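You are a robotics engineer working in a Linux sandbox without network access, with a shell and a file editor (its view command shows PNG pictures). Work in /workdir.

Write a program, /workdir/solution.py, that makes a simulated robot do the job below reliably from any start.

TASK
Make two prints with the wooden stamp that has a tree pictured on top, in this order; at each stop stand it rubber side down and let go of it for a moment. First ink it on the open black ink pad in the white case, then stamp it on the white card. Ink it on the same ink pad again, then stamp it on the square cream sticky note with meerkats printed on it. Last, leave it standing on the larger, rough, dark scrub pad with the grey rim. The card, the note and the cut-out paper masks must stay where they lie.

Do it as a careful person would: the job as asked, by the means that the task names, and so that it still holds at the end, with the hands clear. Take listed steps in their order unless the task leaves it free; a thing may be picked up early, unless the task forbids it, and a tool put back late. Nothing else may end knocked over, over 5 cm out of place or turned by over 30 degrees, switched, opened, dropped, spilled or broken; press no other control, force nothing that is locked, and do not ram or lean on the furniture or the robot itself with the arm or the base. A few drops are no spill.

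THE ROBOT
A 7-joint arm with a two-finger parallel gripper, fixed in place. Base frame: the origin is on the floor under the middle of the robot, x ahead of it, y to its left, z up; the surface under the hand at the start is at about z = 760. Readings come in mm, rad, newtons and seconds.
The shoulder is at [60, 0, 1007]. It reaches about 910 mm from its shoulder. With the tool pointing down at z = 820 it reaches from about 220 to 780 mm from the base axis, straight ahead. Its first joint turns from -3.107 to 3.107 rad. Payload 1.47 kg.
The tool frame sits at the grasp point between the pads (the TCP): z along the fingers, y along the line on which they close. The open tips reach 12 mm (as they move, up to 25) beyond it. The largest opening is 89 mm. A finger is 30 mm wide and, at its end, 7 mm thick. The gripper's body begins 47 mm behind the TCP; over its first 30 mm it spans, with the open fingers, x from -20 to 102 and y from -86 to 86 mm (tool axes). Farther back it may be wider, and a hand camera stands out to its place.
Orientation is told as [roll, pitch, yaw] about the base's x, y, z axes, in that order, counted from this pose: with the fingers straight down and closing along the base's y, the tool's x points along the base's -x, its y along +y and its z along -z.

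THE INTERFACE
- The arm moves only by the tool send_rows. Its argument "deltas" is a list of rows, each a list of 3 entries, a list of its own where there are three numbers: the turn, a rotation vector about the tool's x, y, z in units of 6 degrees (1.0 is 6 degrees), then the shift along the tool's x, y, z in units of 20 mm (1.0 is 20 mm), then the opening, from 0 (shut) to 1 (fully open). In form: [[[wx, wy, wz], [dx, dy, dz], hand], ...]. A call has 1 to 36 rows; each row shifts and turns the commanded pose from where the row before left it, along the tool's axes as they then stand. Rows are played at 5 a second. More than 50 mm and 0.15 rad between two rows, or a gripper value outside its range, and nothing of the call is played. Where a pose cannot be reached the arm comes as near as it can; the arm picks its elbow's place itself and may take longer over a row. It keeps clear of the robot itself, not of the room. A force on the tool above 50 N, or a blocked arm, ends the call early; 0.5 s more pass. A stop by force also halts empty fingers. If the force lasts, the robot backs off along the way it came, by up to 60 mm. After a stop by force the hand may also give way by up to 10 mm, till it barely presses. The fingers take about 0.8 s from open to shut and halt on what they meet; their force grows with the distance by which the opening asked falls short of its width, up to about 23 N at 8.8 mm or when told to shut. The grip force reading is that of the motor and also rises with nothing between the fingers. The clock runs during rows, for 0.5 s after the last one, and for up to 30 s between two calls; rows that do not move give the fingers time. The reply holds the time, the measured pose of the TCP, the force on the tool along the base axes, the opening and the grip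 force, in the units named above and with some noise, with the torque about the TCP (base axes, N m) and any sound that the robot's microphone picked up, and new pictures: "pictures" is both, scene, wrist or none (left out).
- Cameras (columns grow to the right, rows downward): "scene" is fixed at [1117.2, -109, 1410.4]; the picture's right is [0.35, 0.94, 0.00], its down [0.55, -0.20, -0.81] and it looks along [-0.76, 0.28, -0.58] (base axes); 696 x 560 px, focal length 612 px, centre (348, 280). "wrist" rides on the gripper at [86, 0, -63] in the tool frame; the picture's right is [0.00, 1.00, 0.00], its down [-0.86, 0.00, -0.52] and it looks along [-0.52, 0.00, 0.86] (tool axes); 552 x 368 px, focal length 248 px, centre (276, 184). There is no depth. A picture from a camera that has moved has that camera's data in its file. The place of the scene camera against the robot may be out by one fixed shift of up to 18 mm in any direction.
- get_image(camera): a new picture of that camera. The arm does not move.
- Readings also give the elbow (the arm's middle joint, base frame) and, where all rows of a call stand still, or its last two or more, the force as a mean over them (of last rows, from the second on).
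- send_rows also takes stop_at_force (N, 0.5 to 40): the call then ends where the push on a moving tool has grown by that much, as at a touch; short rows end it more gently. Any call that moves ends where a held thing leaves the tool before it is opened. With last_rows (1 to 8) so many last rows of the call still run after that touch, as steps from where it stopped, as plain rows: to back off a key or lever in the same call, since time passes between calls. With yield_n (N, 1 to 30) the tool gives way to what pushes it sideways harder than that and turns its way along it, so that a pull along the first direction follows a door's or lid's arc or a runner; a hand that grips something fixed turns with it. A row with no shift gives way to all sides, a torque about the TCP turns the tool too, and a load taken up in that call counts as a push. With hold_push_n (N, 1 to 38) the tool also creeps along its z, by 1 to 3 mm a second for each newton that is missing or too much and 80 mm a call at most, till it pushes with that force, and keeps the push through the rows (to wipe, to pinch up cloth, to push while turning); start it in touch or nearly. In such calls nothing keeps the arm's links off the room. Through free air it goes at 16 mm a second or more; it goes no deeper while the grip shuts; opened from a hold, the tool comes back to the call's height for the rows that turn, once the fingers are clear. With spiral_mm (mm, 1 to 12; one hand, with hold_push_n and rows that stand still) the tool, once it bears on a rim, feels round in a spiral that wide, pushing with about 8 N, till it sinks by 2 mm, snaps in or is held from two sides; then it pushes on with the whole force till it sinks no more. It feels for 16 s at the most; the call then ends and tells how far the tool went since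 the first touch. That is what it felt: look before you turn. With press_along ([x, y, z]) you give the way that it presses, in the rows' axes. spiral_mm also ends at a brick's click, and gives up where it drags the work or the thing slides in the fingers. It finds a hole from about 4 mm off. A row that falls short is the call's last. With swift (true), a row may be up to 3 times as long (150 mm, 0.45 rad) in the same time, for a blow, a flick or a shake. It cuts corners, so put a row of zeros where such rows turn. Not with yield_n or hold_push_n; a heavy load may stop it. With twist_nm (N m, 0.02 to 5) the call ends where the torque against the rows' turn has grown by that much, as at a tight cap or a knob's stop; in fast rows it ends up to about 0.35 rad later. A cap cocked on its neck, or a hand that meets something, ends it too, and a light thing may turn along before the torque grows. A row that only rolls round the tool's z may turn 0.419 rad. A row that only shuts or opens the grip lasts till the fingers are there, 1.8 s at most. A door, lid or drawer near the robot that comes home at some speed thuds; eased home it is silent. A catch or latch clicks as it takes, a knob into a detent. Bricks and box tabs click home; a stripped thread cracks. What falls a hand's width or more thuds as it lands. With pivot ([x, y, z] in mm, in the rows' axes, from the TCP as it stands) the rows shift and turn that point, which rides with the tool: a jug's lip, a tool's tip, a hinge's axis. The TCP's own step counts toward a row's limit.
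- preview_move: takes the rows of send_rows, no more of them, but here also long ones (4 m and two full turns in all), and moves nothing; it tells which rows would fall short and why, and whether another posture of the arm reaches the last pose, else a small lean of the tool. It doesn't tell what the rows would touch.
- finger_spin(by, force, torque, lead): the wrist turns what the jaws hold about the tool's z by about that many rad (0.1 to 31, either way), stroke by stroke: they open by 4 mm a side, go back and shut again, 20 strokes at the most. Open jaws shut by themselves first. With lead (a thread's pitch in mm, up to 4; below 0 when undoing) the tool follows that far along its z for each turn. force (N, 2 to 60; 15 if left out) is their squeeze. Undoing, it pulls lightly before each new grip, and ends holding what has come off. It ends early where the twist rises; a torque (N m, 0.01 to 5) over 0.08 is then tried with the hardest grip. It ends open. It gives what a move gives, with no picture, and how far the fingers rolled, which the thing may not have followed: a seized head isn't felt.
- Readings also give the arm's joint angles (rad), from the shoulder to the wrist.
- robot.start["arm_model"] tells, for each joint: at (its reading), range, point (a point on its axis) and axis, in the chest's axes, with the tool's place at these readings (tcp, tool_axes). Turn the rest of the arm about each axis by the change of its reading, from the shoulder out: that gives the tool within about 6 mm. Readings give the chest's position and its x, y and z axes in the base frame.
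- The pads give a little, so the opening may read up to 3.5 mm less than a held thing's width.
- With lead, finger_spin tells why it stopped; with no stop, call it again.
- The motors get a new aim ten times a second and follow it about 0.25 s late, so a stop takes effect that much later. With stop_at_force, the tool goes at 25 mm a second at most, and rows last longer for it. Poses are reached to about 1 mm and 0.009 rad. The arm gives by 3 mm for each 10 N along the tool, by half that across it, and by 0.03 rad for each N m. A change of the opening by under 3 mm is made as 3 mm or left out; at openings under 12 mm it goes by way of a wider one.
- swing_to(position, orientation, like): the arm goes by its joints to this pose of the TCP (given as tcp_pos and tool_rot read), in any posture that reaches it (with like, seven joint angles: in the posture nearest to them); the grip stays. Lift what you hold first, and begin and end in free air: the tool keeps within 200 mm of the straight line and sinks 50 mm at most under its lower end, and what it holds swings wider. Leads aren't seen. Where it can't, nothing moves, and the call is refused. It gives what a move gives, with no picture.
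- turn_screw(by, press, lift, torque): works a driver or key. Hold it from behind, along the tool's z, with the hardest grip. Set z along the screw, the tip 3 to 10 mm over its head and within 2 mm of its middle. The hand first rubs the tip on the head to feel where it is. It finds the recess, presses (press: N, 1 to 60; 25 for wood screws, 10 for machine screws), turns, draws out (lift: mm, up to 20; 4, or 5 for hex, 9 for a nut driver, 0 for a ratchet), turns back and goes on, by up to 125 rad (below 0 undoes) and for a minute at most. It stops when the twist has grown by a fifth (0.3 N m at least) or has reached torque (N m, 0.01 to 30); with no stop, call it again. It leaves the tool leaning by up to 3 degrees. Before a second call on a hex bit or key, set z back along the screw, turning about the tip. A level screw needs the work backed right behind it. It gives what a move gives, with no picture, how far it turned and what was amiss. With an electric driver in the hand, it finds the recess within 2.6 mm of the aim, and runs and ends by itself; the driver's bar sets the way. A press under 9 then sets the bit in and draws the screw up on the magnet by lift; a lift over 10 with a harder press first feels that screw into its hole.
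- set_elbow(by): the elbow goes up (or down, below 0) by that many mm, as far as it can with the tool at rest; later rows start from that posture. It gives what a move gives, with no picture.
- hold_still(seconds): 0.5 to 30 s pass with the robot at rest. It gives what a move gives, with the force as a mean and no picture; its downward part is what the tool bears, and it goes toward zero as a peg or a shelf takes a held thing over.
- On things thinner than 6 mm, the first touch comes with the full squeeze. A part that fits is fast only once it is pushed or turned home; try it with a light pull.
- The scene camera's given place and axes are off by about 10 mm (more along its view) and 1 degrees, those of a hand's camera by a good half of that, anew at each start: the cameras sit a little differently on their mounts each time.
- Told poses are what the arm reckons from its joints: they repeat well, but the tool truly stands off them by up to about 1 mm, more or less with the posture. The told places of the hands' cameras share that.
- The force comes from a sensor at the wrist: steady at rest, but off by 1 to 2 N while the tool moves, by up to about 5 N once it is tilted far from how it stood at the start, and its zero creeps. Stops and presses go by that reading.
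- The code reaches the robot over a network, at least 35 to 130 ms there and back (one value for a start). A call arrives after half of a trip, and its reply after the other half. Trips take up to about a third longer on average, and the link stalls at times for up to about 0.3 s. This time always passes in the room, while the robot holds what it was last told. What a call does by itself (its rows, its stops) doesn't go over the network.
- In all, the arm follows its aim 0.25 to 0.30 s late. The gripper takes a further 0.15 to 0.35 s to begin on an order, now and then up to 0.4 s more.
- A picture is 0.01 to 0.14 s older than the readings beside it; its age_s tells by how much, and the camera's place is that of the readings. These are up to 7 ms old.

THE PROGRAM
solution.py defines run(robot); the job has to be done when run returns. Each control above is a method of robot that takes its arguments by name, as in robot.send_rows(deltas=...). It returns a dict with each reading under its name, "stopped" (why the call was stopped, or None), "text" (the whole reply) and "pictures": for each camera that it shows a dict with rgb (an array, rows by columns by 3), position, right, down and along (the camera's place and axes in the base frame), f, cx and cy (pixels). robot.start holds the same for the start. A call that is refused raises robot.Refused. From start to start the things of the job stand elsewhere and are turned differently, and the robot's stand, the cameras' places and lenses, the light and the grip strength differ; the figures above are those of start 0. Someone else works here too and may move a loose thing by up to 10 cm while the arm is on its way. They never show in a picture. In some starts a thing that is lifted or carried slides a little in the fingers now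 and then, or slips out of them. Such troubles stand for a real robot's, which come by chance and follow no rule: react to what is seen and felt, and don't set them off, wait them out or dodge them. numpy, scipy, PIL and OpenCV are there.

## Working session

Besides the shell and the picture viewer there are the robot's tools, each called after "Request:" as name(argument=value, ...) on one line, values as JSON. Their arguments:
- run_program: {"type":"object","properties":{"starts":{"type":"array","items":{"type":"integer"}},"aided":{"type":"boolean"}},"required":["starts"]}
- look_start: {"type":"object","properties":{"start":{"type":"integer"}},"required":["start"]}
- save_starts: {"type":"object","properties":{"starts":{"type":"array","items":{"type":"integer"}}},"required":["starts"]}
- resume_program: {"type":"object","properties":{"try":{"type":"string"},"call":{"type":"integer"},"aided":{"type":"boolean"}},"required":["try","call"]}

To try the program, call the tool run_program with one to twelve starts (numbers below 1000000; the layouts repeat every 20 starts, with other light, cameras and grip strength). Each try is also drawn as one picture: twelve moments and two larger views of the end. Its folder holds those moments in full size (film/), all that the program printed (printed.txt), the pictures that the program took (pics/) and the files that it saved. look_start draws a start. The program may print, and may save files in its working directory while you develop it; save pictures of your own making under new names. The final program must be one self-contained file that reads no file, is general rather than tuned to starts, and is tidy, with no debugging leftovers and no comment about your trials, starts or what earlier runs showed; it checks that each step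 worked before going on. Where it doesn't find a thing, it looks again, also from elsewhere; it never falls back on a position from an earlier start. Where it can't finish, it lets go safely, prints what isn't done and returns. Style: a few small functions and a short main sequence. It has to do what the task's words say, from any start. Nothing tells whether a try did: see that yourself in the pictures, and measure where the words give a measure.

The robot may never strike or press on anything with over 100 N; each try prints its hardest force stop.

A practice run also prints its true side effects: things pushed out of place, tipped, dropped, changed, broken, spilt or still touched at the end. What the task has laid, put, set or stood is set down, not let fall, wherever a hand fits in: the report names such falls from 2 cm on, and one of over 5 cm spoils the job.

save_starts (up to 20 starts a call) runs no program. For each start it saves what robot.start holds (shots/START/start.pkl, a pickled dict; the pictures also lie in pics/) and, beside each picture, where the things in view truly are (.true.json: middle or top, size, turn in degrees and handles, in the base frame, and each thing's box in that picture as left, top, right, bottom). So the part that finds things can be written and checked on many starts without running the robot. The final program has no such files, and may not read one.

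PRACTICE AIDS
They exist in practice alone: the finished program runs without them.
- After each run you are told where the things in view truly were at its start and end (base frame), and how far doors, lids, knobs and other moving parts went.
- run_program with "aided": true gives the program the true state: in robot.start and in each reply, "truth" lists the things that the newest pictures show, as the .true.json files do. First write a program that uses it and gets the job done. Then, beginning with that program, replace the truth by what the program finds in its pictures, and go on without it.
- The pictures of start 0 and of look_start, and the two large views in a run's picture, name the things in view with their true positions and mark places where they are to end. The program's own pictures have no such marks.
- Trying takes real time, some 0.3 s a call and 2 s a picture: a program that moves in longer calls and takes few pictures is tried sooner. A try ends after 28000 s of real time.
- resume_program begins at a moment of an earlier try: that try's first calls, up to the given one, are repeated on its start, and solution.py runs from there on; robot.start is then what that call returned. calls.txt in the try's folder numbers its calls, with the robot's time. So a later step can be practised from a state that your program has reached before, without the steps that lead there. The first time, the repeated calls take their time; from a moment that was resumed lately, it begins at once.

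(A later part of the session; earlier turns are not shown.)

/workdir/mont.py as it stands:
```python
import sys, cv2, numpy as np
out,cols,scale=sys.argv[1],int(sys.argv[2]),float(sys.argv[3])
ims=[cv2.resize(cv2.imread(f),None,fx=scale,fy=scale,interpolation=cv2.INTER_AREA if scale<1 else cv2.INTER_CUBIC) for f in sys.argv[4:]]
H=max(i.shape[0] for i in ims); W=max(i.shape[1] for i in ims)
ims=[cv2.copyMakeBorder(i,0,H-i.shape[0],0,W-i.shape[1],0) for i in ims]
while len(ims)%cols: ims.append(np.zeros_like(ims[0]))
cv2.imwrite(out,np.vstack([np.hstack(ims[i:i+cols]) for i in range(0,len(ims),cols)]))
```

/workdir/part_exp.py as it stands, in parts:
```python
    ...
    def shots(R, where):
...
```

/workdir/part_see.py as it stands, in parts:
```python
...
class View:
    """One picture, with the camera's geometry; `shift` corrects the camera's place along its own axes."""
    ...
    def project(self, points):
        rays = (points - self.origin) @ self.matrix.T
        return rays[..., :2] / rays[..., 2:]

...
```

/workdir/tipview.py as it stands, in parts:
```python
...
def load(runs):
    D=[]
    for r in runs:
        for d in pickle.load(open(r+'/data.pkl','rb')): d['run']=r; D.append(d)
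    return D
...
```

```bash
cd /workdir && python sm.py runs/021_start21 | cut -c1-1500; python rd.py cfp runs/021_start21 > /tmp/o21.txt; wc -l /tmp/o21.txt; grep -n "held thing left\|plan_roll" /tmp/o21.txt | cut -c1-200
```

```text
021_start21
  shift [3.2 1.8 0. ] 0.48
   ink 0.97/6 0.98/6 0.98/6 0.96/4 0.98/6 0.98/5 0.98/5 0.98/5 0.98/5 0.98/6 0.98/6 0.97/4 0.98/5 0.96/4 0.98/6 0.98/5 0.96/4 0.98/5 0.98/5 0.98/6 0.98/6 0.98/5 0.98/5 0.81/5 0.96/4 0.97/5 0.98/4 0.98/4 0.97/4 0.97/5 0.97/5 0.97/5 0.97/5 0.97/5 0.97/5 0.97/5 0.97/5 0.97/5 0.97/5 | card 0.77/3 0.76/3 0.77/3 0.74/3 0.75/3 0.76/2 | scrub 0.97/4 0.97/3 0.97/3 0.97/3 0.97/4 0.97/3 0.97/3 0.97/3 0.96/3 0.97/4 0.96/3 0.96/4 0.97/3 0.96/3 0.97/3 0.96/3 0.97/3 | note 0.89/2 0.88/2 0.88/2 0.88/2
   press [(7.5, 1.6), (6.8, 0.1), (7.1, 0.4), (7.8, 3.3), (7.5, 0.5), (6.3, 0.8)] release z 788T 790 788T 767 788T 788T [(206, ': the held thing left the to'), (431, ' the held thing left the too'), (466, ' the held thing left the too'), (467, 'black ink pad', [35.0, -5.0]), (467, 'ink pad lid', [33.0, -5.0]), (579, ': the held thing left the to')]
1559 /tmp/o21.txt
143:   plan_roll (Pose(point=array([699.63203373, 354.79776073, 799.28444235]), heading=np.float64(6.370451769779303), lean=np.float64(0.2617993877991494)), Pose(point=array([699.63203373, 354.7977607
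173:   plan_roll (Pose(point=array([365.88516903, 497.38108684, 811.73354504]), heading=np.float64(3.839724354387525), lean=np.float64(-0.3490658503988659)), Pose(point=array([365.88516903, 497.381086
271:   plan_roll (Pose(point=array([715.77421855, 194.88438293, 793.23354504]), heading=np.float64(5.1487212933832724), lean=np.float64(-0.3490658503988659)), Pose(point=array([715.77421855, 194.88438
301:   plan_roll (Pose(point=array([366.52549327, 507.01153084, 813.73354504]), heading=np.float64(2.2689280275926285), lean=np.float64(-0.3490658503988659)), Pose(point=array([366.52549327, 507.01153
307:206 send_ 22 t 348.9 [571.9 428.3 843.1] F [ 0.4  0.2 -0.1] w 0.0 stopped in row 11: the held thing left the tool; the commanded pose is now the measured on 
560:   plan_roll (Pose(point=array([642.76011418, 269.92495735, 793.23354504]), heading=np.float64(8.028514559173916), lean=np.float64(-0.3490658503988659)), Pose(point=array([642.76011418, 269.924957
589:   plan_roll (Pose(point=array([365.35143251, 506.00165089, 813.73354504]), heading=np.float64(2.1816615649929116), lean=np.float64(-0.3490658503988659)), Pose(point=array([365.35143251, 506.00165
595:431 send_ 22 t 673.5 [384.  501.2 847.5] F [ 0.4 -0.2 -0.1] w 0.0 stopped in row 1: the held thing left the tool; the commanded pose is now the measured one 
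617:   plan_roll (Pose(point=array([362.95502161, 493.63848464, 798.73354504]), heading=np.float64(2.007128639793479), lean=np.float64(-0.3490658503988659)), Pose(point=array([362.95502161, 493.638484
644:466 send_ 4 t 735.6 [690.9 279.9 835.2] F [-0.1 -0.4  0.7] w 26.6 stopped in row 4: the held thing left the tool; the commanded pose is now the measured one 
777:   plan_roll (Pose(point=array([731.71565079, 346.4380274 , 801.28444235]), heading=np.float64(6.544984694978735), lean=np.float64(0.2617993877991494)), Pose(point=array([731.71565079, 346.4380274
784:579 send_ 25 t 892.3 [375.6 498.  846.8] F [ 0.6  0.  -0.2] w 0.0 stopped in row 24: the held thing left the tool; the commanded pose is now the measured on 
1034:   plan_roll (Pose(point=array([ 862.30849954, -125.46004627,  825.18445461]), heading=np.float64(0.08726646259971646), lean=np.float64(0.4188790204786391)), Pose(point=array([ 862.30849954, -125
```

View /workdir/runs/021_start21/film.png

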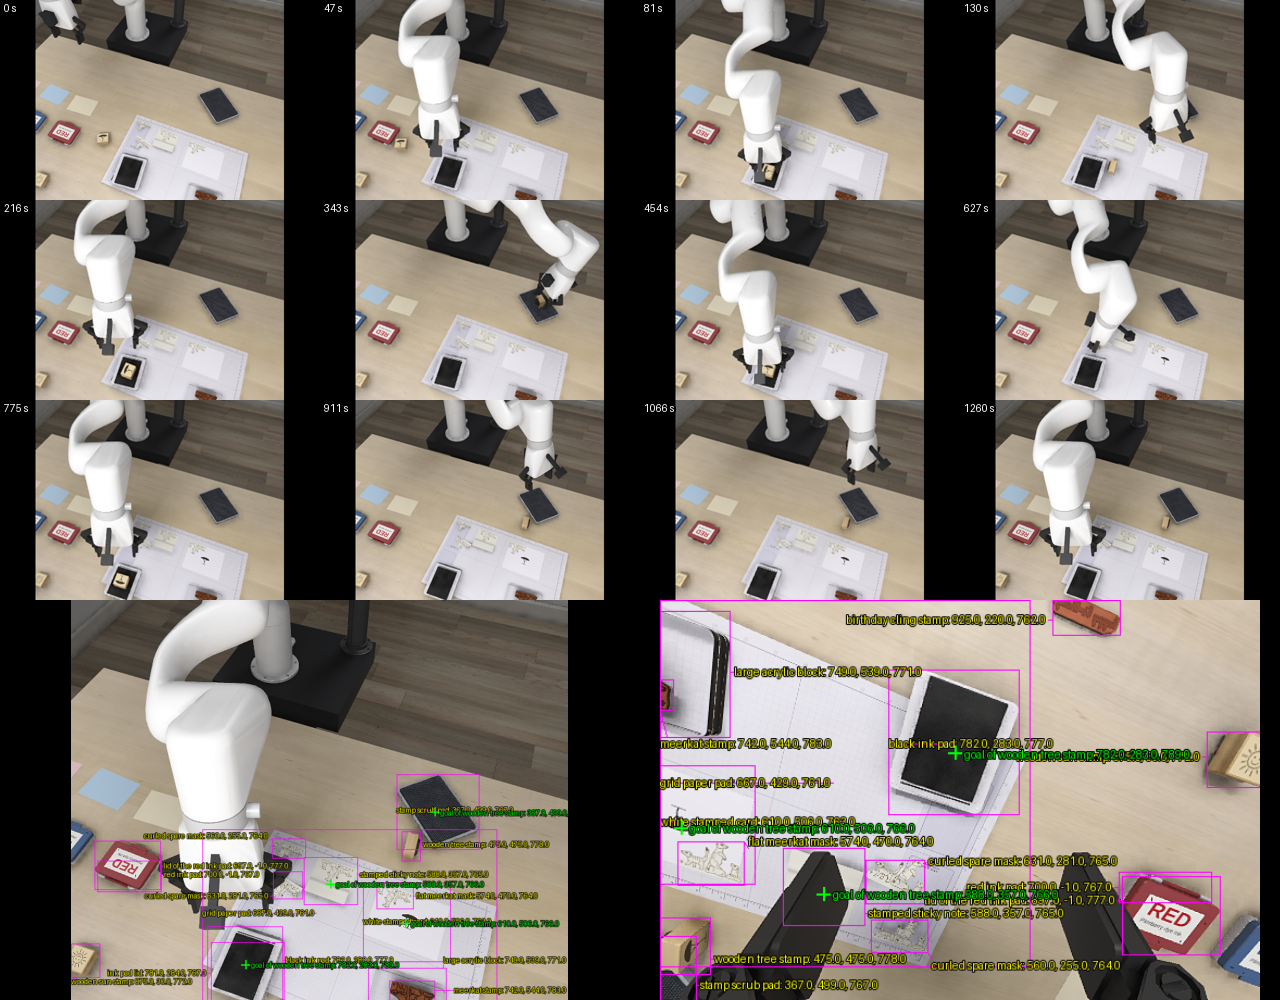

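```bash
cd /workdir && sed -n 590,680p /tmp/o21.txt | grep -v "^  *\[\|fit_stamp" | cut -c1-170; echo ......; sed -n 777,1045p /tmp/o21.txt | grep -v "^  *\[\|fit_stamp\|preview" | cut -c1-150 | head -120
```

```text
426 send_ 3 t 663.5 [355.7 473.  924.5] F [ 0.3  0.2 -0.3] w 64.4  
427 send_ 13 t 666.8 [366.2 505.4 853.7] F [ 0.  -0.1  0. ] w 64.4  
428 send_ 9 t 669.2 [366.  504.5 813.7] F [ 0.3  0.  -0.1] w 64.4  
429 send_ 3 t 671.1 [365.9 504.7 814. ] F [ 0.3  0.1 -0.1] w 35.6  
430 send_ 4 t 672.5 [366.1 504.5 848.1] F [0.4 0.1 0. ] w 35.3  
431 send_ 22 t 673.5 [384.  501.2 847.5] F [ 0.4 -0.2 -0.1] w 0.0 stopped in row 1: the held thing left the tool; the commanded pose is now the measured one 
432 send_ 3 t 675.6 [383.8 501.5 847.5] F [ 0.2 -0.1 -0.2] w 58.0  
433 send_ 2 t 676.6 [383.8 501.1 870.2] F [ 0.4  0.  -0.4] w 58.0  
434 send_ 3 t 678.5 [384.  501.3 870.1] F [ 0.4  0.  -0.3] w 88.9  
435 send_ 15 t 682.1 [367.6 475.9 935.3] F [ 0.3  0.1 -0.3] w 88.9  
  436 detect tree stamp 0.70 at [362. 579. 785.] err [ -5.8  91.7 -30. ] 20.0 90
  436 detect tree stamp 0.70 at [362. 579. 785.] err [ -5.8  91.7 -30. ] 20.0 90
  436 detect tree stamp 0.66 at [363. 576. 798.] err [ -4.8  89.5 -17. ] 20.0 90
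  436 detect tree stamp 0.66 at [280. 425. 811.] err [-87.7 -62.2  -4. ] -24.0 90
   see_tipped (array([366. , 487.1, 779. ]), np.float64(2.007128639793479), 0.9095447063446045, array([[ 0., -0.,  1.],
437 send_ 17 t 688.5 [721.8 276.7 935.9] F [ 0.3  0.1 -0.3] w 88.9  
  438 detect ink pad 0.98 at [749. 288. 786.] err [4.7 1.1 0. ] 0.0 0
   stands_on False
439 send_ 17 t 692.7 [354.  475.5 924.6] F [ 0.5  0.  -0.3] w 88.9  
  440 detect scrub pad 0.97 at [370. 501. 774.] err [2.7 1.6 0. ] 0.0 0
441 preview every row is in reach
   plan_roll (Pose(point=array([362.95502161, 493.63848464, 798.73354504]), heading=np.float64(2.007128639793479), lean=np.float64(-0.3490658503988659)), Pose(point=array
442 send_ 3 t 694.8 [354.  475.5 924.5] F [ 0.4  0.2 -0.3] w 64.1  
443 send_ 11 t 697.6 [363.3 494.9 838.4] F [ 0.1 -0.1 -0.4] w 63.7  
444 send_ 9 t 700.1 [363.3 494.4 798.6] F [ 0.4 -0.2  0. ] w 63.7  
445 send_ 3 t 702.0 [363.1 495.6 802.4] F [-1.1 -0.2  5.4] w 35.6  
446 send_ 5 t 703.6 [363.  493.9 847.6] F [ 0.2  0.  -0.4] w 35.6  
447 send_ 22 t 708.8 [748.5 270.1 840.4] F [-0.3  0.3 -0.6] w 35.6  
448 send_ 18 t 712.5 [748.8 271.3 816.1] F [0.6 0.6 0.5] w 35.6 stopped in row 16: the force on the tool changed by as much as was asked; the commanded po 
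449 send_ 3 t 714.2 [748.8 271.3 816.2] F [0.2 0.4 0. ] w 58.3  
450 send_ 3 t 716.0 [748.8 271.3 816.1] F [ 0.3  0.3 -0.1] w 88.6  
451 send_ 5 t 717.7 [748.5 271.3 870.2] F [ 0.3  0.4 -0.5] w 88.6  
452 send_ 16 t 721.5 [720.2 260.4 935.4] F [ 0.5 -0.1 -0.3] w 88.6  
454 send_ 4 t 723.3 [720.9 275.8 936.1] F [ 0.2  0.2 -0.4] w 88.6  
  455 detect ink pad 0.98 at [750. 288. 786.] err [4.7 1.3 0. ] 0.0 0
   stands_on np.False_
456 preview every row is in reach
457 preview every row is in reach
  grip [745.6 273.  815.5] [360.2  15. ]
458 send_ 3 t 725.5 [720.9 275.8 936.1] F [ 0.4  0.  -0.4] w 58.3  
459 send_ 5 t 727.1 [744.6 272.4 853.5] F [ 0.5 -0.1 -0.2] w 58.3  
461 send_ 2 t 728.7 [743.9 271.6 842.2] F [ 0.2  0.  -0.2] w 58.3  
462 send_ 4 t 730.4 [744.5 272.  816.4] F [ 0.4  0.  -0.2] w 58.3  
463 send_ 3 t 732.8 [744.5 272.  816.7] F [ 0.5 -0.1 -0.1] w 40.3  
464 send_ 3 t 734.1 [744.3 272.  835.2] F [ 0.4 -0.1 -0.7] w 40.3  
465 preview every row is in reach
466 send_ 4 t 735.6 [690.9 279.9 835.2] F [-0.1 -0.4  0.7] w 26.6 stopped in row 4: the held thing left the tool; the commanded pose is now the measured one 
467 send_ 4 t 737.1 [745.3 273.2 836.7] F [-0.6  0.1  2.2] w 0.0  
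469 send_ 3 t 739.2 [745.2 272.9 835.2] F [ 0.2  0.  -0.6] w 58.3  
470 send_ 3 t 740.5 [745.8 273.1 869.9] F [ 0.4 -0.2 -0.6] w 58.3  
471 send_ 3 t 742.4 [745.9 273.2 870.3] F [ 0.3  0.  -0.7] w 88.9  
472 send_ 7 t 744.4 [717.5 262.4 935.3] F [ 0.3  0.  -0.3] w 88.9  
474 send_ 4 t 746.1 [722.  276.9 935.6] F [ 0.4 -0.1 -0.4] w 88.9  
  475 detect ink pad 0.81 at [786. 283. 786.] err [ 5.2 -0.6  0. ] 1.0 0
   stands_on np.False_
476 preview every row is in reach
477 preview every row is in reach
  grip [758.3 278.6 816. ] [356.3  15. ]
478 send_ 3 t 748.2 [722.  276.9 935.6] F [ 0.3  0.  -0.4] w 58.0  
479 send_ 5 t 750.0 [757.8 278.5 853.6] F [ 0.1  0.2 -0.3] w 58.0  
481 send_ 2 t 751.3 [757.6 278.4 843. ] F [ 0.5 -0.1 -0.5] w 58.0  
482 send_ 4 t 753.0 [757.2 278.2 815.7] F [ 0.4  0.1 -0.2] w 58.0  
483 send_ 3 t 754.8 [757.1 278.2 815.9] F [ 0.2  0.  -0.1] w 40.3  
484 send_ 3 t 756.1 [757.  278.1 834.9] F [ 0.4 -0.2 -0.6] w 40.3  
485 preview every row is in reach
486 send_ 3 t 757.4 [726.6 278.2 834.4] F [ 0.2 -0.1 -0.6] w 40.3  
  487 detect ink pad 0.96 at [785. 283. 786.] err [ 4.2 -0.6  0. ] -1.0 0
488 send_ 4 t 759.3 [782.2 283.2 835.3] F [ 0.6 -0.2 -0.4] w 40.3  
490 send_ 2 t 760.6 [781.6 283.8 829.2] F [ 0.4 -0.1 -0.6] w 40.3  
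492 send_ 24 t 766.9 [781.6 283.5 817.7] F [ 0.3 -0.2 -0.6] w 40.3  
493 send_ 3 t 768.5 [781.6 283.5 817.8] F [ 0.3 -0.1 -0.4] w 58.3  
494 send_ 4 t 770.0 [781.4 284.  851.6] F [ 0.4 -0.3 -0.2] w 58.3  
495 send_ 3 t 771.8 [781.9 283.2 851.5] F [ 0.3 -0.1 -0.3] w 88.9  
496 send_ 3 t 773.1 [780.8 284.2 869.7] F [ 0.4  0.  -0.4] w 88.9  
497 send_ 6 t 774.9 [743.4 269.2 934.9] F [ 0.4 -0.1 -0.6] w 88.9  
499 send_ 4 t 776.8 [744.4 267.1 936. ] F [ 0.2  0.  -0.4] w 88.9  
  500 detect ink pad 0.97 at [787. 285. 786.] err [5.1 1.5 0. ] -1.0 0
......
   plan_roll (Pose(point=array([731.71565079, 346.4380274 , 801.28444235]), heading=np.float64(6.544984694978735), lean=np.float64(0.2617993877991494)
573 send_ 3 t 876.3 [353.3 475.  922.2] F [ 0.3  0.  -0.3] w 64.1  
574 send_ 15 t 879.9 [731.4 346.2 840.7] F [-0.2 -0.3 -0.2] w 64.1  
575 send_ 9 t 882.5 [731.1 346.1 806.4] F [ 0.  -0.2  0.4] w 64.1 stopped in row 9: the force on the tool changed by as much as was asked; the command
576 send_ 2 t 883.5 [731.  346.2 810.6] F [ 0.3 -0.1 -0.6] w 64.1  
577 send_ 3 t 885.6 [731.  346.2 810.5] F [ 0.3 -0.3 -0.4] w 25.2  
578 send_ 4 t 887.0 [731.4 346.8 848.8] F [ 0.3 -0.1 -0.7] w 24.8  
579 send_ 25 t 892.3 [375.6 498.  846.8] F [ 0.6  0.  -0.2] w 0.0 stopped in row 24: the held thing left the tool; the commanded pose is now the measu
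580 send_ 3 t 894.4 [375.6 498.  846.8] F [0.6 0.1 0. ] w 58.0  
581 send_ 2 t 895.5 [375.3 497.7 870.3] F [ 0.2  0.2 -0.2] w 58.0  
582 send_ 3 t 897.3 [375.4 497.7 870.2] F [ 0.3  0.1 -0.1] w 88.9  
583 send_ 14 t 900.7 [358.8 472.7 935.3] F [ 0.5  0.  -0.3] w 88.9  
  584 detect tree stamp 0.71 at [471. 495. 785.] err [ -4.4  20.  -11. ] -4.0 90
  584 detect tree stamp 0.71 at [471. 495. 785.] err [ -4.4  20.  -11. ] -4.0 90
  584 detect tree stamp 0.73 at [470. 497. 798.] err [-5.4 22.   2. ] -4.0 90
  584 detect tree stamp 0.76 at [467. 500. 811.] err [-8.4 24.8 15. ] -8.0 90
   see_tipped None
585 send_ 4 t 904.4 [358.8 472.7 935.3] F [ 0.4  0.  -0.4] w 88.9  
  586 detect tree stamp 0.72 at [470. 495. 785.] err [ -5.4  20.  -11. ] -3.0 90
  586 detect tree stamp 0.72 at [470. 495. 785.] err [ -5.4  20.  -11. ] -3.0 90
  586 detect tree stamp 0.73 at [467. 497. 798.] err [-8.4 22.   2. ] -4.0 90
  586 detect tree stamp 0.76 at [467. 500. 811.] err [-8.4 24.8 15. ] -8.0 90
   see_tipped None
587 send_ 5 t 908.6 [358.4 472.9 894.8] F [ 0.5  0.  -0.2] w 88.9  
  588 detect tree stamp 0.68 at [481. 495. 785.] err [  6.3  19.8 -11. ] -19.0 90
  588 detect tree stamp 0.68 at [481. 495. 785.] err [  6.3  19.8 -11. ] -19.0 90
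  588 detect tree stamp 0.69 at [471. 497. 798.] err [-4.4 22.1  2. ] -10.0 90
  588 detect tree stamp 0.72 at [464. 500. 811.] err [-11.4  24.9  15. ] -8.0 90
   see_tipped None
  589 detect tree stamp 0.75 at [471. 469. 785.] err [ -4.  -6. -11.] -2.0 90
590 send_ 7 t 914.4 [450.7 446.5 935.7] F [ 0.3  0.  -0.4] w 88.9  
  591 detect tree stamp 0.80 at [474. 479. 785.] err [ -0.9   3.5 -11. ] 1.0 90
  591 detect tree stamp 0.80 at [474. 479. 785.] err [ -0.9   3.5 -11. ] 1.0 90
   see_tipped None
592 send_ 4 t 918.1 [450.7 446.4 935.6] F [ 0.3  0.  -0.4] w 88.9  
  593 detect tree stamp 0.80 at [474. 479. 785.] err [ -0.9   3.5 -11. ] 1.0 90
  593 detect tree stamp 0.80 at [474. 479. 785.] err [ -0.9   3.5 -11. ] 1.0 90
   see_tipped None
594 send_ 5 t 922.0 [450.3 445.9 895.3] F [ 0.1 -0.2 -0.3] w 88.9  
  595 detect tree stamp 0.78 at [479. 495. 785.] err [  4.  20. -11.] -2.0 90
  595 detect tree stamp 0.78 at [479. 495. 785.] err [  4.  20. -11.] -2.0 90
  595 detect tree stamp 0.80 at [477. 479. 798.] err [2. 4. 2.] -1.0 90
   see_tipped None
596 send_ 8 t 926.7 [ 568.3  449.7 1001. ] F [ 0.3 -0.2 -0.5] w 88.9  
  597 detect tree stamp 0.77 at [475. 480. 785.] err [  0.4   4.5 -11. ] -1.0 90
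598 send_ 7 t 929.1 [454.9 455.8 935.6] F [ 0.2  0.  -0.4] w 88.9  
  599 detect tree stamp 0.78 at [474. 495. 785.] err [ -0.6  20.2 -11. ] 0.0 90
  599 detect tree stamp 0.78 at [474. 495. 785.] err [ -0.6  20.2 -11. ] 0.0 90
   see_tipped None
600 send_ 4 t 933.0 [454.9 455.8 935.6] F [ 0.3 -0.2 -0.3] w 88.9  
  601 detect tree stamp 0.78 at [479. 496. 785.] err [  4.4  20.5 -11. ] -1.0 90
  601 detect tree stamp 0.78 at [479. 496. 785.] err [  4.4  20.5 -11. ] -1.0 90
   see_tipped None
602 send_ 5 t 937.0 [454.7 455.9 896.2] F [ 0.3 -0.1 -0.5] w 88.9  
  603 detect tree stamp 0.79 at [473. 478. 785.] err [ -1.6   2.5 -11. ] 1.0 90
  603 detect tree stamp 0.79 at [473. 478. 785.] err [ -1.6   2.5 -11. ] 1.0 90
   see_tipped None
   see_tipped None
604 send_ 9 t 943.2 [395.7 297.7 999.5] F [ 0.4 -0.4 -0.5] w 88.9  
  605 detect tree stamp 0.76 at [336. 412. 785.] err [-139.2  -62.5  -11. ] 41.0 90
606 send_ 7 t 945.7 [317.8 387.3 934.9] F [ 0.2 -0.3 -0.4] w 88.9  
  607 detect tree stamp 0.76 at [319. 428. 785.] err [-155.9  -46.6  -11. ] 40.0 90
  607 detect tree stamp 0.76 at [319. 428. 785.] err [-155.9  -46.6  -11. ] 40.0 90
  607 detect tree stamp 0.76 at [328. 421. 798.] err [-146.6  -54.4    2. ] 40.0 90
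  607 detect tree stamp 0.73 at [329. 422. 811.] err [-146.5  -53.    15. ] 40.0 90
   see_tipped None
608 send_ 4 t 949.7 [317.9 387.4 935. ] F [ 0.2 -0.3 -0.4] w 88.9  
  609 detect tree stamp 0.75 at [320. 428. 785.] err [-155.3  -47.4  -11. ] 41.0 90
  609 detect tree stamp 0.75 at [320. 428. 785.] err [-155.3  -47.4  -11. ] 41.0 90
  609 detect tree stamp 0.76 at [328. 421. 798.] err [-146.6  -54.4    2. ] 40.0 90
  609 detect tree stamp 0.74 at [329. 421. 811.] err [-145.8  -53.7   15. ] 40.0 90
   see_tipped None
610 send_ 5 t 953.5 [318.5 387.1 895.3] F [ 0.3 -0.1 -0.1] w 88.9  
  611 detect tree stamp 0.73 at [304. 445. 785.] err [-170.8  -30.4  -11. ] 40.0 90
  611 detect tree stamp 0.73 at [304. 445. 785.] err [-170.8  -30.4  -11. ] 40.0 90
  611 detect tree stamp 0.73 at [329. 420. 798.] err [-145.9  -55.1    2. ] 40.0 90
  611 detect tree stamp 0.70 at [331. 421. 811.] err [-144.4  -53.7   15. ] 41.0 90
   see_tipped None
   see_tipped None
612 send_ 14 t 960.5 [ 158.6  672.1 1000.3] F [ 0.2 -0.2 -0.3] w 88.9  
  613 detect tree stamp 0.68 at [359. 603. 785.] err [-115.5  127.7  -11. ] -1.0 90
614 send_ 10 t 963.5 [345.3 575.2 935.5] F [ 0.2  0.  -0.2] w 88.9  
  615 detect tree stamp 0.74 at [363. 588. 785.] err [-112.   112.7  -11. ] 37.0 90
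  615 detect tree stamp 0.74 at [363. 588. 785.] err [-112.   112.7  -11. ] 37.0 90
  615 detect tree stamp 0.74 at [291. 520. 798.] err [-184.1   45.5    2. ] 42.0 90
  615 detect tree stamp 0.75 at [362. 593. 811.] err [-112.5  118.3   15. ] 38.0 90
   see_tipped (array([474.9, 475.9, 779. ]), np.float64(4.799655442984406), 0.775992751121521, array([[ 0., -0.,  1.],
616 send_ 8 t 968.1 [454.5 452.7 929.7] F [ 0.2 -0.1 -0.2] w 88.9  
   see_tipped None
618 send_ 5 t 971.9 [454.5 452.6 889.6] F [ 0.  -0.2 -0.2] w 88.9  
  619 detect tree stamp 0.79 at [474. 477. 779.] err [ -1.    2.5 -17. ] 1.0 90
   see_tipped None
   see_tipped None
620 send_ 15 t 979.6 [124.  444.7 999.3] F [ 0.2  0.  -0.3] w 88.9  
  621 detect tree stamp 0.71 at [312. 425. 785.] err [-162.5  -50.3  -11. ] 42.0 90
622 send_ 9 t 982.5 [295.6 398.3 934.4] F [ 0.1 -0.1 -0.2] w 88.9  
  623 detect tree stamp 0.78 at [326. 420. 785.] err [-149.3  -54.6  -11. ] 40.0 90
  623 detect tree stamp 0.78 at [326. 420. 785.] err [-149.3  -54.6  -11. ] 40.0 90
  623 detect tree stamp 0.77 at [326. 422. 798.] err [-149.2  -53.1    2. ] 41.0 90
  623 detect tree stamp 0.73 at [324. 423. 811.] err [-150.5  -51.6   15. ] 41.0 90
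   see_tipped None
624 send_ 4 t 986.4 [295.6 398.3 934.5] F [ 0.   0.  -0.2] w 88.9  
  625 detect tree stamp 0.78 at [326. 420. 785.] err [-149.3  -54.6  -11. ] 40.0 90
  625 detect tree stamp 0.78 at [326. 420. 785.] err [-149.3  -54.6  -11. ] 40.0 90
  625 detect tree stamp 0.78 at [326. 422. 798.] err [-149.2  -53.1    2. ] 41.0 90
  625 detect tree stamp 0.73 at [325. 424. 811.] err [-149.8  -50.9   15. ] 40.0 90
   see_tipped None
626 send_ 5 t 990.6 [295.6 398.8 895.4] F [ 0.3 -0.1 -0.3] w 88.9  
  627 detect tree stamp 0.77 at [326. 420. 785.] err [-148.6  -55.3  -11. ] 40.0 90
  627 detect tree stamp 0.77 at [326. 420. 785.] err [-148.6  -55.3  -11. ] 40.0 90
  627 detect tree stamp 0.76 at [326. 422. 798.] err [-149.2  -53.1    2. ] 40.0 90
  627 detect tree stamp 0.67 at [304. 446. 811.] err [-171.3  -28.6   15. ] 40.0 90
   see_tipped None
   see_tipped None
628 send_ 24 t 1000.0 [ 738.    15.4 1001.3] F [ 0.3 -0.3 -0.3] w 88.9  
  629 detect tree stamp 0.71 at [ 875. -254.  785.] err [ 399.9 -728.5  -11. ] 9.0 90
630 send_ 11 t 1003.2 [ 760.7 -218.8  934.6] F [ 0.2 -0.1 -0.3] w 88.9  
  631 detect tree stamp 0.71 at [ 860. -325.  785.] err [ 385.3 -800.2  -11. ] 2.0 90
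  631 detect tree stamp 0.71 at [ 860. -325.  785.] err [ 385.3 -800.2  -11. ] 2.0 90
  631 detect tree stamp 0.72 at [ 859. -320.  798.] err [ 383.9 -794.5    2. ] -2.0 90
```

```bash
cd /workdir && grep -n "see_tipped (" /tmp/o21.txt | tail -22 | cut -c1-140; cat t_tip.py | head -50; python - <<'E'
import pickle
L=pickle.load(open('runs/021_start21/log.pkl','rb'))
import os,re
pics=sorted(f for f in os.listdir('runs/021_start21/pics') if f.endswith('wrist.png'))
gi=[e[1] for e in L if e[0]=='call' and e[2]=='get_image' and e[3]['camera']=='wrist']
print(len(pics),len(gi))
m=dict(zip(gi,pics[1:]))
print([(k,m[k]) for k in m if 583<k<660])
E
```

```text
243:   see_tipped (array([713.5, 200.7, 773.5]), np.float64(5.1487212933832724), 0.7910630702972412, array([[-1.,  0.,  0.],
258:   see_tipped (array([712.7, 201.4, 773.5]), np.float64(5.1487212933832724), 0.7933533787727356, array([[-1.,  0.,  0.],
292:   see_tipped (array([371.1, 501.5, 794. ]), np.float64(2.2689280275926285), 0.912704348564148, array([[ 0.,  0.,  1.],
528:   see_tipped (array([644.4, 263. , 773.5]), np.float64(4.886921905584122), 0.9475533962249756, array([[-1.,  0.,  0.],
536:   see_tipped (array([644.7, 262.4, 773.5]), np.float64(4.886921905584122), 0.9538273811340332, array([[-1.,  0.,  0.],
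547:   see_tipped (array([644. , 262.9, 773.5]), np.float64(4.886921905584122), 0.9541648626327515, array([[-1.,  0.,  0.],
580:   see_tipped (array([369.5, 500.1, 794. ]), np.float64(2.1816615649929116), 0.910287082195282, array([[ 0.,  0.,  1.],
608:   see_tipped (array([366. , 487.1, 779. ]), np.float64(2.007128639793479), 0.9095447063446045, array([[ 0., -0.,  1.],
749:   see_tipped (array([737.5, 349.1, 781. ]), np.float64(1.8325957145940461), 0.8867945671081543, array([[ 0.,  0.,  1.],
764:   see_tipped (array([737. , 347.8, 781. ]), np.float64(1.8325957145940461), 0.8816664218902588, array([[ 0.,  0.,  1.],
915:   see_tipped (array([474.9, 475.9, 779. ]), np.float64(4.799655442984406), 0.775992751121521, array([[ 0., -0.,  1.],
997:   see_tipped (array([ 870.8, -113.7,  794. ]), np.float64(4.886921905584122), 0.7961809039115906, array([[ 0.,  0.,  1.],
1009:   see_tipped (array([ 870.8, -124.7,  806. ]), np.float64(0.08726646259971646), 0.7652995586395264, array([[ 0.,  0.,  1.],
1061:   see_tipped (array([ 870.8, -126.7,  806. ]), np.float64(0.08726646259971646), 0.7759122848510742, array([[-0., -0.,  1.],
1115:   see_tipped (array([ 870.9, -126.7,  806. ]), np.float64(0.17453292519943295), 0.7806448936462402, array([[ 0.,  0.,  1.],
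1169:   see_tipped (array([ 870.9, -126.8,  806. ]), np.float64(0.17453292519943295), 0.7735539674758911, array([[ 0.,  0.,  1.],
1223:   see_tipped (array([ 871.1, -126.9,  806. ]), np.float64(0.17453292519943295), 0.7785170078277588, array([[ 0.,  0.,  1.],
1277:   see_tipped (array([ 871.3, -126.9,  806. ]), np.float64(0.08726646259971646), 0.7673385143280029, array([[-0., -0.,  1.],
1331:   see_tipped (array([ 871.7, -127. ,  806. ]), np.float64(0.17453292519943292), 0.7535868883132935, array([[ 0.,  0.,  1.],
1405:   see_tipped (array([ 871.9, -127.1,  806. ]), np.float64(0.17453292519943292), 0.7673644423484802, array([[ 0.,  0.,  1.],
1479:   see_tipped (array([ 872.1, -128.1,  806. ]), np.float64(0.08726646259971646), 0.7583267092704773, array([[-0., -0.,  1.],
1553:   see_tipped (array([ 871.5, -127.2,  806. ]), np.float64(0.08726646259971647), 0.7494099140167236, array([[-0., -0.,  1.],
import sys,time,numpy as np,tipview,importlib
from multiprocessing import Pool
import cv2; cv2.setNumThreads(1)
M=importlib.import_module(sys.argv[1])
np.set_printoptions(precision=1,suppress=True,linewidth=200)
D=[d for d in tipview.load(['runs/018_start16']+[f'runs/019_start{s}' for s in (5,42,14,8,13,27)]) if not d.get('scene')]; D=[d for i,d in enumerate(D) if not 48<=i<57]
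def view_of(d):
    view=M.View(d['pic'],d['shift']); tcp,tool=d['frame']; half=44.4; tip=15
    finger=np.array([(x, half + y, z) for x in (-18, 19) for y, z in ((-1, tip), (11, tip), (-1, -35), (32, -35))])
    for side in (1,-1): view.hide(tcp+(finger*[1,side,1])@tool.T)
    return view
def one(a):
    i,P=a; d=D[i]
    if P: M.P.update(P)
    t=time.time(); l=M.see_lying(view_of(d),d['near'],130); t=time.time()-t
    ax=M.turned(l.yaw)@l.rest; R=d['R']; e=l.point-d['truth']['centre']
    up=np.degrees(np.arccos(np.clip(ax[:,2]@R[:,2],-1,1)))
    k=0 if abs(R[2,0])<.5 else 1; ye=(np.degrees(np.arctan2(R[1,k],R[0,k])-l.yaw)+45)%90-45
    return i,l.score,*e,up,ye,R[2,2],t
if __name__=='__main__':
  with Pool() as pool:
    for P in [eval('dict(%s)'%a) for a in sys.argv[2:]] or [None]:
        base=dict(getattr(M,'P',{})); PP=dict(base,**P) if P else None
        r=np.array(pool.map(one,[(i,PP) for i in range(len(D))])); tp=r[r[:,7]<.5]
        lat=np.hypot(tp[:,2],tp[:,3]); ok=(lat<15); good=ok&(tp[:,5]<30)
        print(P,'n',len(tp),'found',ok.sum(),'class ok',good.sum(),'score min/5%/med',np.percentile(tp[ok,1],[0,5,50]).round(2).tolist(),'lat 50/95/max',np.percentile(lat[ok],[50,95,100]),'high',(tp[ok,4]>8).sum(),'low',(tp[ok,4]<-8).sum(),'yaw95',np.percentile(abs(tp[ok,6]),[95,100]),'upright',r[r[:,7]>.5,1].round(2).tolist(),'t',r[:,8].mean().round(1))
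        if len(sys.argv)<=3:
            for x in tp[~good|(abs(tp[:,4])>8)]: print(int(x[0]),int(x[0])%3,D[int(x[0])]['run'][5:],D[int(x[0])]['where'],round(x[1],2),x[2:7],D[int(x[0])]['R'][2].round())
185 184
[(584, '579_wrist.png'), (586, '595_wrist.png'), (588, '597_wrist.png'), (591, '602_wrist.png'), (593, '612_wrist.png'), (595, '615_wrist.png'), (597, '617_wrist.png'), (599, '619_wrist.png'), (601, '621_wrist.png'), (603, '638_wrist.png'), (605, '640_wrist.png'), (607, '643_wrist.png'), (609, '646_wrist.png'), (611, '648_wrist.png'), (613, '650_wrist.png'), (615, '652_wrist.png'), (617, '654_wrist.png'), (619, '656_wrist.png'), (621, '658_wrist.png'), (623, '660_wrist.png'), (625, '662_wrist.png'), (627, '664_wrist.png'), (629, '666_wrist.png'), (631, '669_wrist.png'), (633, '671_wrist.png'), (635, '673_wrist.png'), (637, '675_wrist.png'), (639, '677_wrist.png'), (641, '679_wrist.png')]
```

```bash
cd /workdir && grep -n "see_tipped (array(\[ 870" /tmp/o21.txt | head -3 >/dev/null; sed -n 985,1050p /tmp/o21.txt | grep -v "^  *\[\|fit_stamp\|preview\|detect tree" | cut -c1-150; ls runs/021_start21/pics | grep wrist.png | tail -5; ls runs/021_start21/pics | grep -c wrist.png; python - <<'E'
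import json,glob,numpy as np
for f in sorted(glob.glob('/workdir/runs/021_start21/pics/*wrist.json')):
    j=json.load(open(f)); n=int(f.split('/')[-1][:3] if f.split('/')[-1][3]=='_' else f.split('/')[-1][:4])
    if 560<n<700: print(n,np.round(j['position']))
E
```

```text
   see_tipped None
634 send_ 5 t 1011.7 [ 760.5 -218.7  895.3] F [ 0.2 -0.3 -0.2] w 88.9  
   see_tipped None
   see_tipped (array([ 870.8, -113.7,  794. ]), np.float64(4.886921905584122), 0.7961809039115906, array([[ 0.,  0.,  1.],
636 send_ 7 t 1017.9 [ 786.2 -103.   944.7] F [ 0.3 -0.1 -0.3] w 88.9  
   see_tipped (array([ 870.8, -124.7,  806. ]), np.float64(0.08726646259971646), 0.7652995586395264, array([[ 0.,  0.,  1.],
638 send_ 14 t 1024.1 [742.3 267.1 937.6] F [ 0.2 -0.2 -0.2] w 88.9  
  639 detect ink pad 0.97 at [787. 284. 786.] err [5.2 1.5 0. ] 0.0 0
   stands_on False
640 send_ 18 t 1028.5 [351.2 473.8 924.7] F [ 0.4  0.  -0.2] w 88.9  
  641 detect scrub pad 0.96 at [370. 501. 774.] err [2.7 1.6 0. ] 0.0 0
   plan_roll (Pose(point=array([ 862.30849954, -125.46004627,  825.18445461]), heading=np.float64(0.08726646259971646), lean=np.float64(0.418879020478
659 send_ 3 t 1031.9 [351.4 473.9 924.8] F [ 0.4 -0.3 -0.1] w 64.1  
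660 send_ 30 t 1038.7 [ 860.  -126.1  865. ] F [ 0.2  0.  -0.5] w 64.1  
661 send_ 9 t 1041.2 [ 860.5 -126.2  824.8] F [ 0.2 -0.2 -0.4] w 64.1  
662 send_ 3 t 1043.2 [ 860.5 -126.   824.6] F [ 0.4 -0.3 -0.3] w 0.0  
663 send_ 3 t 1045.3 [ 860.5 -126.1  824.6] F [ 0.4 -0.3 -0.2] w 58.0  
664 send_ 3 t 1046.5 [ 860.3 -126.   868.5] F [ 0.3 -0.1 -0.6] w 58.0  
665 send_ 3 t 1048.4 [ 860.5 -126.1  869. ] F [ 0.3 -0.2 -0.3] w 88.9  
666 send_ 7 t 1050.5 [ 784.  -112.5  955.6] F [ 0.3 -0.3 -0.1] w 88.9  
986_wrist.png
989_wrist.png
991_wrist.png
993_wrist.png
995_wrist.png
185
562 [ 808.  292. 1043.]
564 [ 806.  293. 1021.]
567 [846. 306. 939.]
574 [ 806.  293. 1040.]
576 [ 806.  294. 1018.]
579 [844. 308. 935.]
595 [ 807.  293. 1042.]
597 [620. 378. 997.]
602 [850. 290. 939.]
612 [ 775.  338. 1020.]
615 [620. 379. 998.]
617 [ 770.  366. 1016.]
619 [ 806.  293. 1021.]
621 [ 389.  532. 1006.]
638 [ 395.  529. 1020.]
640 [ 395.  529. 1020.]
643 [395. 529. 979.]
646 [ 495.  497. 1020.]
648 [ 495.  497. 1020.]
650 [494. 496. 980.]
652 [ 619.  493. 1086.]
654 [ 499.  506. 1020.]
656 [ 499.  506. 1020.]
658 [499. 506. 980.]
660 [ 446.  341. 1084.]
662 [ 356.  442. 1019.]
664 [ 356.  442. 1019.]
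666 [356. 442. 980.]
669 [ 169.  738. 1085.]
671 [ 375.  635. 1020.]
673 [ 498.  503. 1015.]
675 [499. 503. 974.]
677 [ 134.  510. 1084.]
679 [ 329.  455. 1020.]
681 [ 329.  455. 1020.]
683 [329. 456. 980.]
685 [ 805.   17. 1086.]
687 [ 825. -238. 1019.]
689 [ 825. -238. 1019.]
692 [ 825. -239.  980.]
694 [ 852. -113. 1030.]
696 [ 805.  291. 1022.]
698 [ 387.  530. 1009.]
```

```bash
cd /workdir && P=runs/021_start21/pics; python mont.py v/m.png 2 1 $P/638_wrist.png $P/646_wrist.png $P/650_wrist.png $P/694_wrist.png
```

```text
(no output)
```

View /workdir/v/m.png

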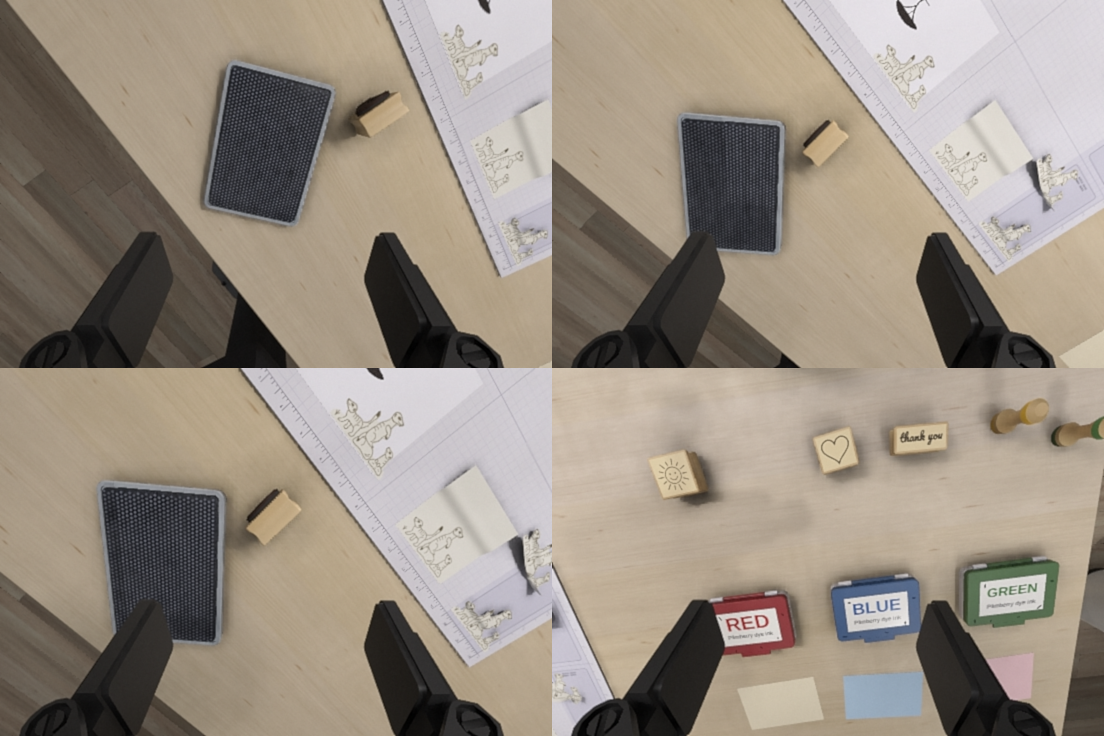

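```bash
cd /workdir && cat tipview.py t_tipfp.py ds.py; cat tip.py; python - <<'E'
import pickle
L=pickle.load(open('/workdir/runs/021_start21/log.pkl','rb'))
for e in L:
    if e[0]=='call' and e[1]==591:
        print(e[-1].keys()); print(e[-1]['text'][:600]); print([t for t in e[-1]['truth'] if 'tree' in t['name']])
E
cat runs/021_start21/pics/646_wrist.json; nproc
```

```text
import sys,pickle,numpy as np,cv2
import part_see as S
def load(runs):
    D=[]
    for r in runs:
        for d in pickle.load(open(r+'/data.pkl','rb')): d['run']=r; D.append(d)
    return D
if __name__=='__main__':
    T=[]
    for d in load(sys.argv[1:]):
        if d.get('scene'): continue
        v=S.View(d['pic'],d['shift']); u=v.project(np.array(d['truth']['centre']))
        im=np.asarray(d['pic']['rgb'])[...,::-1]
        a=cv2.getRectSubPix(np.ascontiguousarray(im),(96,96),tuple(map(float,u)))
        y=cv2.getRectSubPix(np.ascontiguousarray(v.layers[...,1]),(96,96),tuple(map(float,u)))
        y=np.repeat(np.clip(y*300,0,255).astype(np.uint8)[...,None],3,2)
        T.append(cv2.resize(np.hstack([a,y]),None,fx=2,fy=2,interpolation=cv2.INTER_CUBIC))
    while len(T)%3: T.append(T[-1]*0)
    cv2.imwrite('v/b.png',np.vstack([np.hstack(T[i:i+3]) for i in range(0,len(T),3)]))
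import sys,glob,numpy as np,ds,cv2,importlib
from tl import load
from multiprocessing import Pool
cv2.setNumThreads(1)
M=importlib.import_module(sys.argv[1])
if hasattr(M,'P'): M.P['scale']=1.05
SH=[]
for r in sorted(glob.glob('runs/017_*')):
    sh=[s for s in ds.shots(r) if s['reply']['gripper_width']>80 and s['reply']['tcp_pos'][2]>860]
    SH+=sh[::2] if '42' not in r else sh[20:120:2]
def one(i):
    s=SH[i]; v=M.View(load(s['file']),s['shift']); tcp=np.array(s['reply']['tcp_pos'])
    tool=M.Rotation.from_euler('xyz',s['reply']['tool_rot']).as_matrix()@M.FINGERS_DOWN
    finger=np.array([(x, 44.4 + y, z) for x in (-18, 19) for y, z in ((-1, 15), (11, 15), (-1, -35), (32, -35))])
    for side in (1,-1): v.hide(tcp+(finger*[1,side,1])@tool.T)
    l=M.see_lying(v,tcp+30*tool[:,0],130); t=s['truth'].get('wooden tree stamp')
    return i,l.score,*l.point,(np.linalg.norm(l.point[:2]-t['centre'][:2]) if t else 999),(t or {}).get('tilt',0)
if __name__=='__main__':
    with Pool() as p: r=np.array(p.map(one,range(len(SH))))
    print(len(r))
    true=(r[:,5]<15)&(r[:,6]>45); print('true',r[true,1].round(2))
    up=(r[:,5]<25)&(r[:,6]<45); print('upright',np.percentile(r[up,1],[50,90,100]).round(2))
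    o=r[~true&~up]; o=o[np.argsort(-o[:,1])]; print('other',np.percentile(o[:,1],[50,90,100]).round(2))
    for x in o[:8]: print(SH[int(x[0])]['file'],x[1].round(2),x[2:5].round())
"""pairs the wrist pictures of a run with the truth that came with them"""
import pickle,glob,json,numpy as np
from tl import load
def shots(d):
    L=pickle.load(open(d+'/log.pkl','rb')); shift=np.zeros(3); out=[]; last=None
    files=[f for f in sorted(glob.glob(d+'/pics/*_wrist.png')) if not f.endswith('000_wrist.png')]
    for e in L:
        if e[0]=='fn' and e[1]=='camera_shift': shift=e[3][0]
    T={}
    for e in L:
        if e[0] in('start','call'):
            o=e[-1]
            if 'tcp_pos' in o: last=o
            for t in o.get('truth',[]): T[t['name']]=t
            if e[0]=='call' and e[2]=='get_image' and e[3]['camera']=='wrist':
                out.append(dict(n=e[1],reply=last,truth=dict(T),shift=shift,file=files[len(out)]))
    return out
from part_see import *
def see_lying(view,near,radius):
    return see_tipped(view,near,radius) or Spot(np.array(near,float)+500,0,0.0)
dict_keys(['stopped', 'text', 'taken', 'truth'])
taken
[{'name': 'wooden tree stamp', 'centre': [475.0, 475.0, 778.0], 'size': [40.0, 36.0, 25.0], 'yaw': 4.0, 'tilt': 90, 'foot_top_z': [760.0, 796.0]}]
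{"position": [494.7, 496.7, 1020.0], "right": [0.7545, -0.6563, -0.0005], "down": [-0.6309, -0.7256, 0.2749], "along": [-0.1807, -0.2071, -0.9615], "f": 248.0, "cx": 276.0, "cy": 184.0, "age_s": 0.041}2
```

```bash
cd /workdir && cat > mkds.py <<'E'
import glob,pickle,numpy as np,ds,cv2
from tl import load
import part_see as S
out=[]
for r in sorted(glob.glob('runs/02[01]_*'))+['runs/017_start42']:
    seen={}
    for s in ds.shots(r):
        t=s['truth'].get('wooden tree stamp'); rp=s['reply']
        if not t or t['tilt']<45 or rp['gripper_width']<80: continue
        tcp=np.array(rp['tcp_pos']); c=np.array(t['centre'])
        if np.linalg.norm((tcp-c)[:2])>135 or tcp[2]>965: continue
        key=tuple(c); k2=tuple((tcp/20).round())
        if k2 in seen.setdefault(key,[]) or len(seen[key])>=3: continue
        seen[key].append(k2)
        tool=S.Rotation.from_euler('xyz',rp['tool_rot']).as_matrix()@S.FINGERS_DOWN
        out.append(dict(pic=load(s['file']),shift=s['shift'],frame=(tcp,tool),truth=t,near=tcp+30*tool[:,0],run=r,file=s['file']))
pickle.dump(out,open('v/new_tipped.pkl','wb')); print(len(out))
T=[]
for i,d in enumerate(out):
    v=S.View(d['pic'],d['shift']); u=v.project(np.array(d['truth']['centre']))
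    a=cv2.getRectSubPix(np.ascontiguousarray(np.asarray(d['pic']['rgb'])[...,::-1]),(72,72),tuple(map(float,u)))
    a=cv2.resize(a,None,fx=1.6,fy=1.6,interpolation=cv2.INTER_CUBIC); cv2.putText(a,str(i),(2,12),0,.45,(0,0,255)); T.append(a)
while len(T)%12: T.append(T[-1]*0)
cv2.imwrite('v/b.png',np.vstack([np.hstack(T[i:i+12]) for i in range(0,len(T),12)]))
E
python mkds.py
```

```text
133
```

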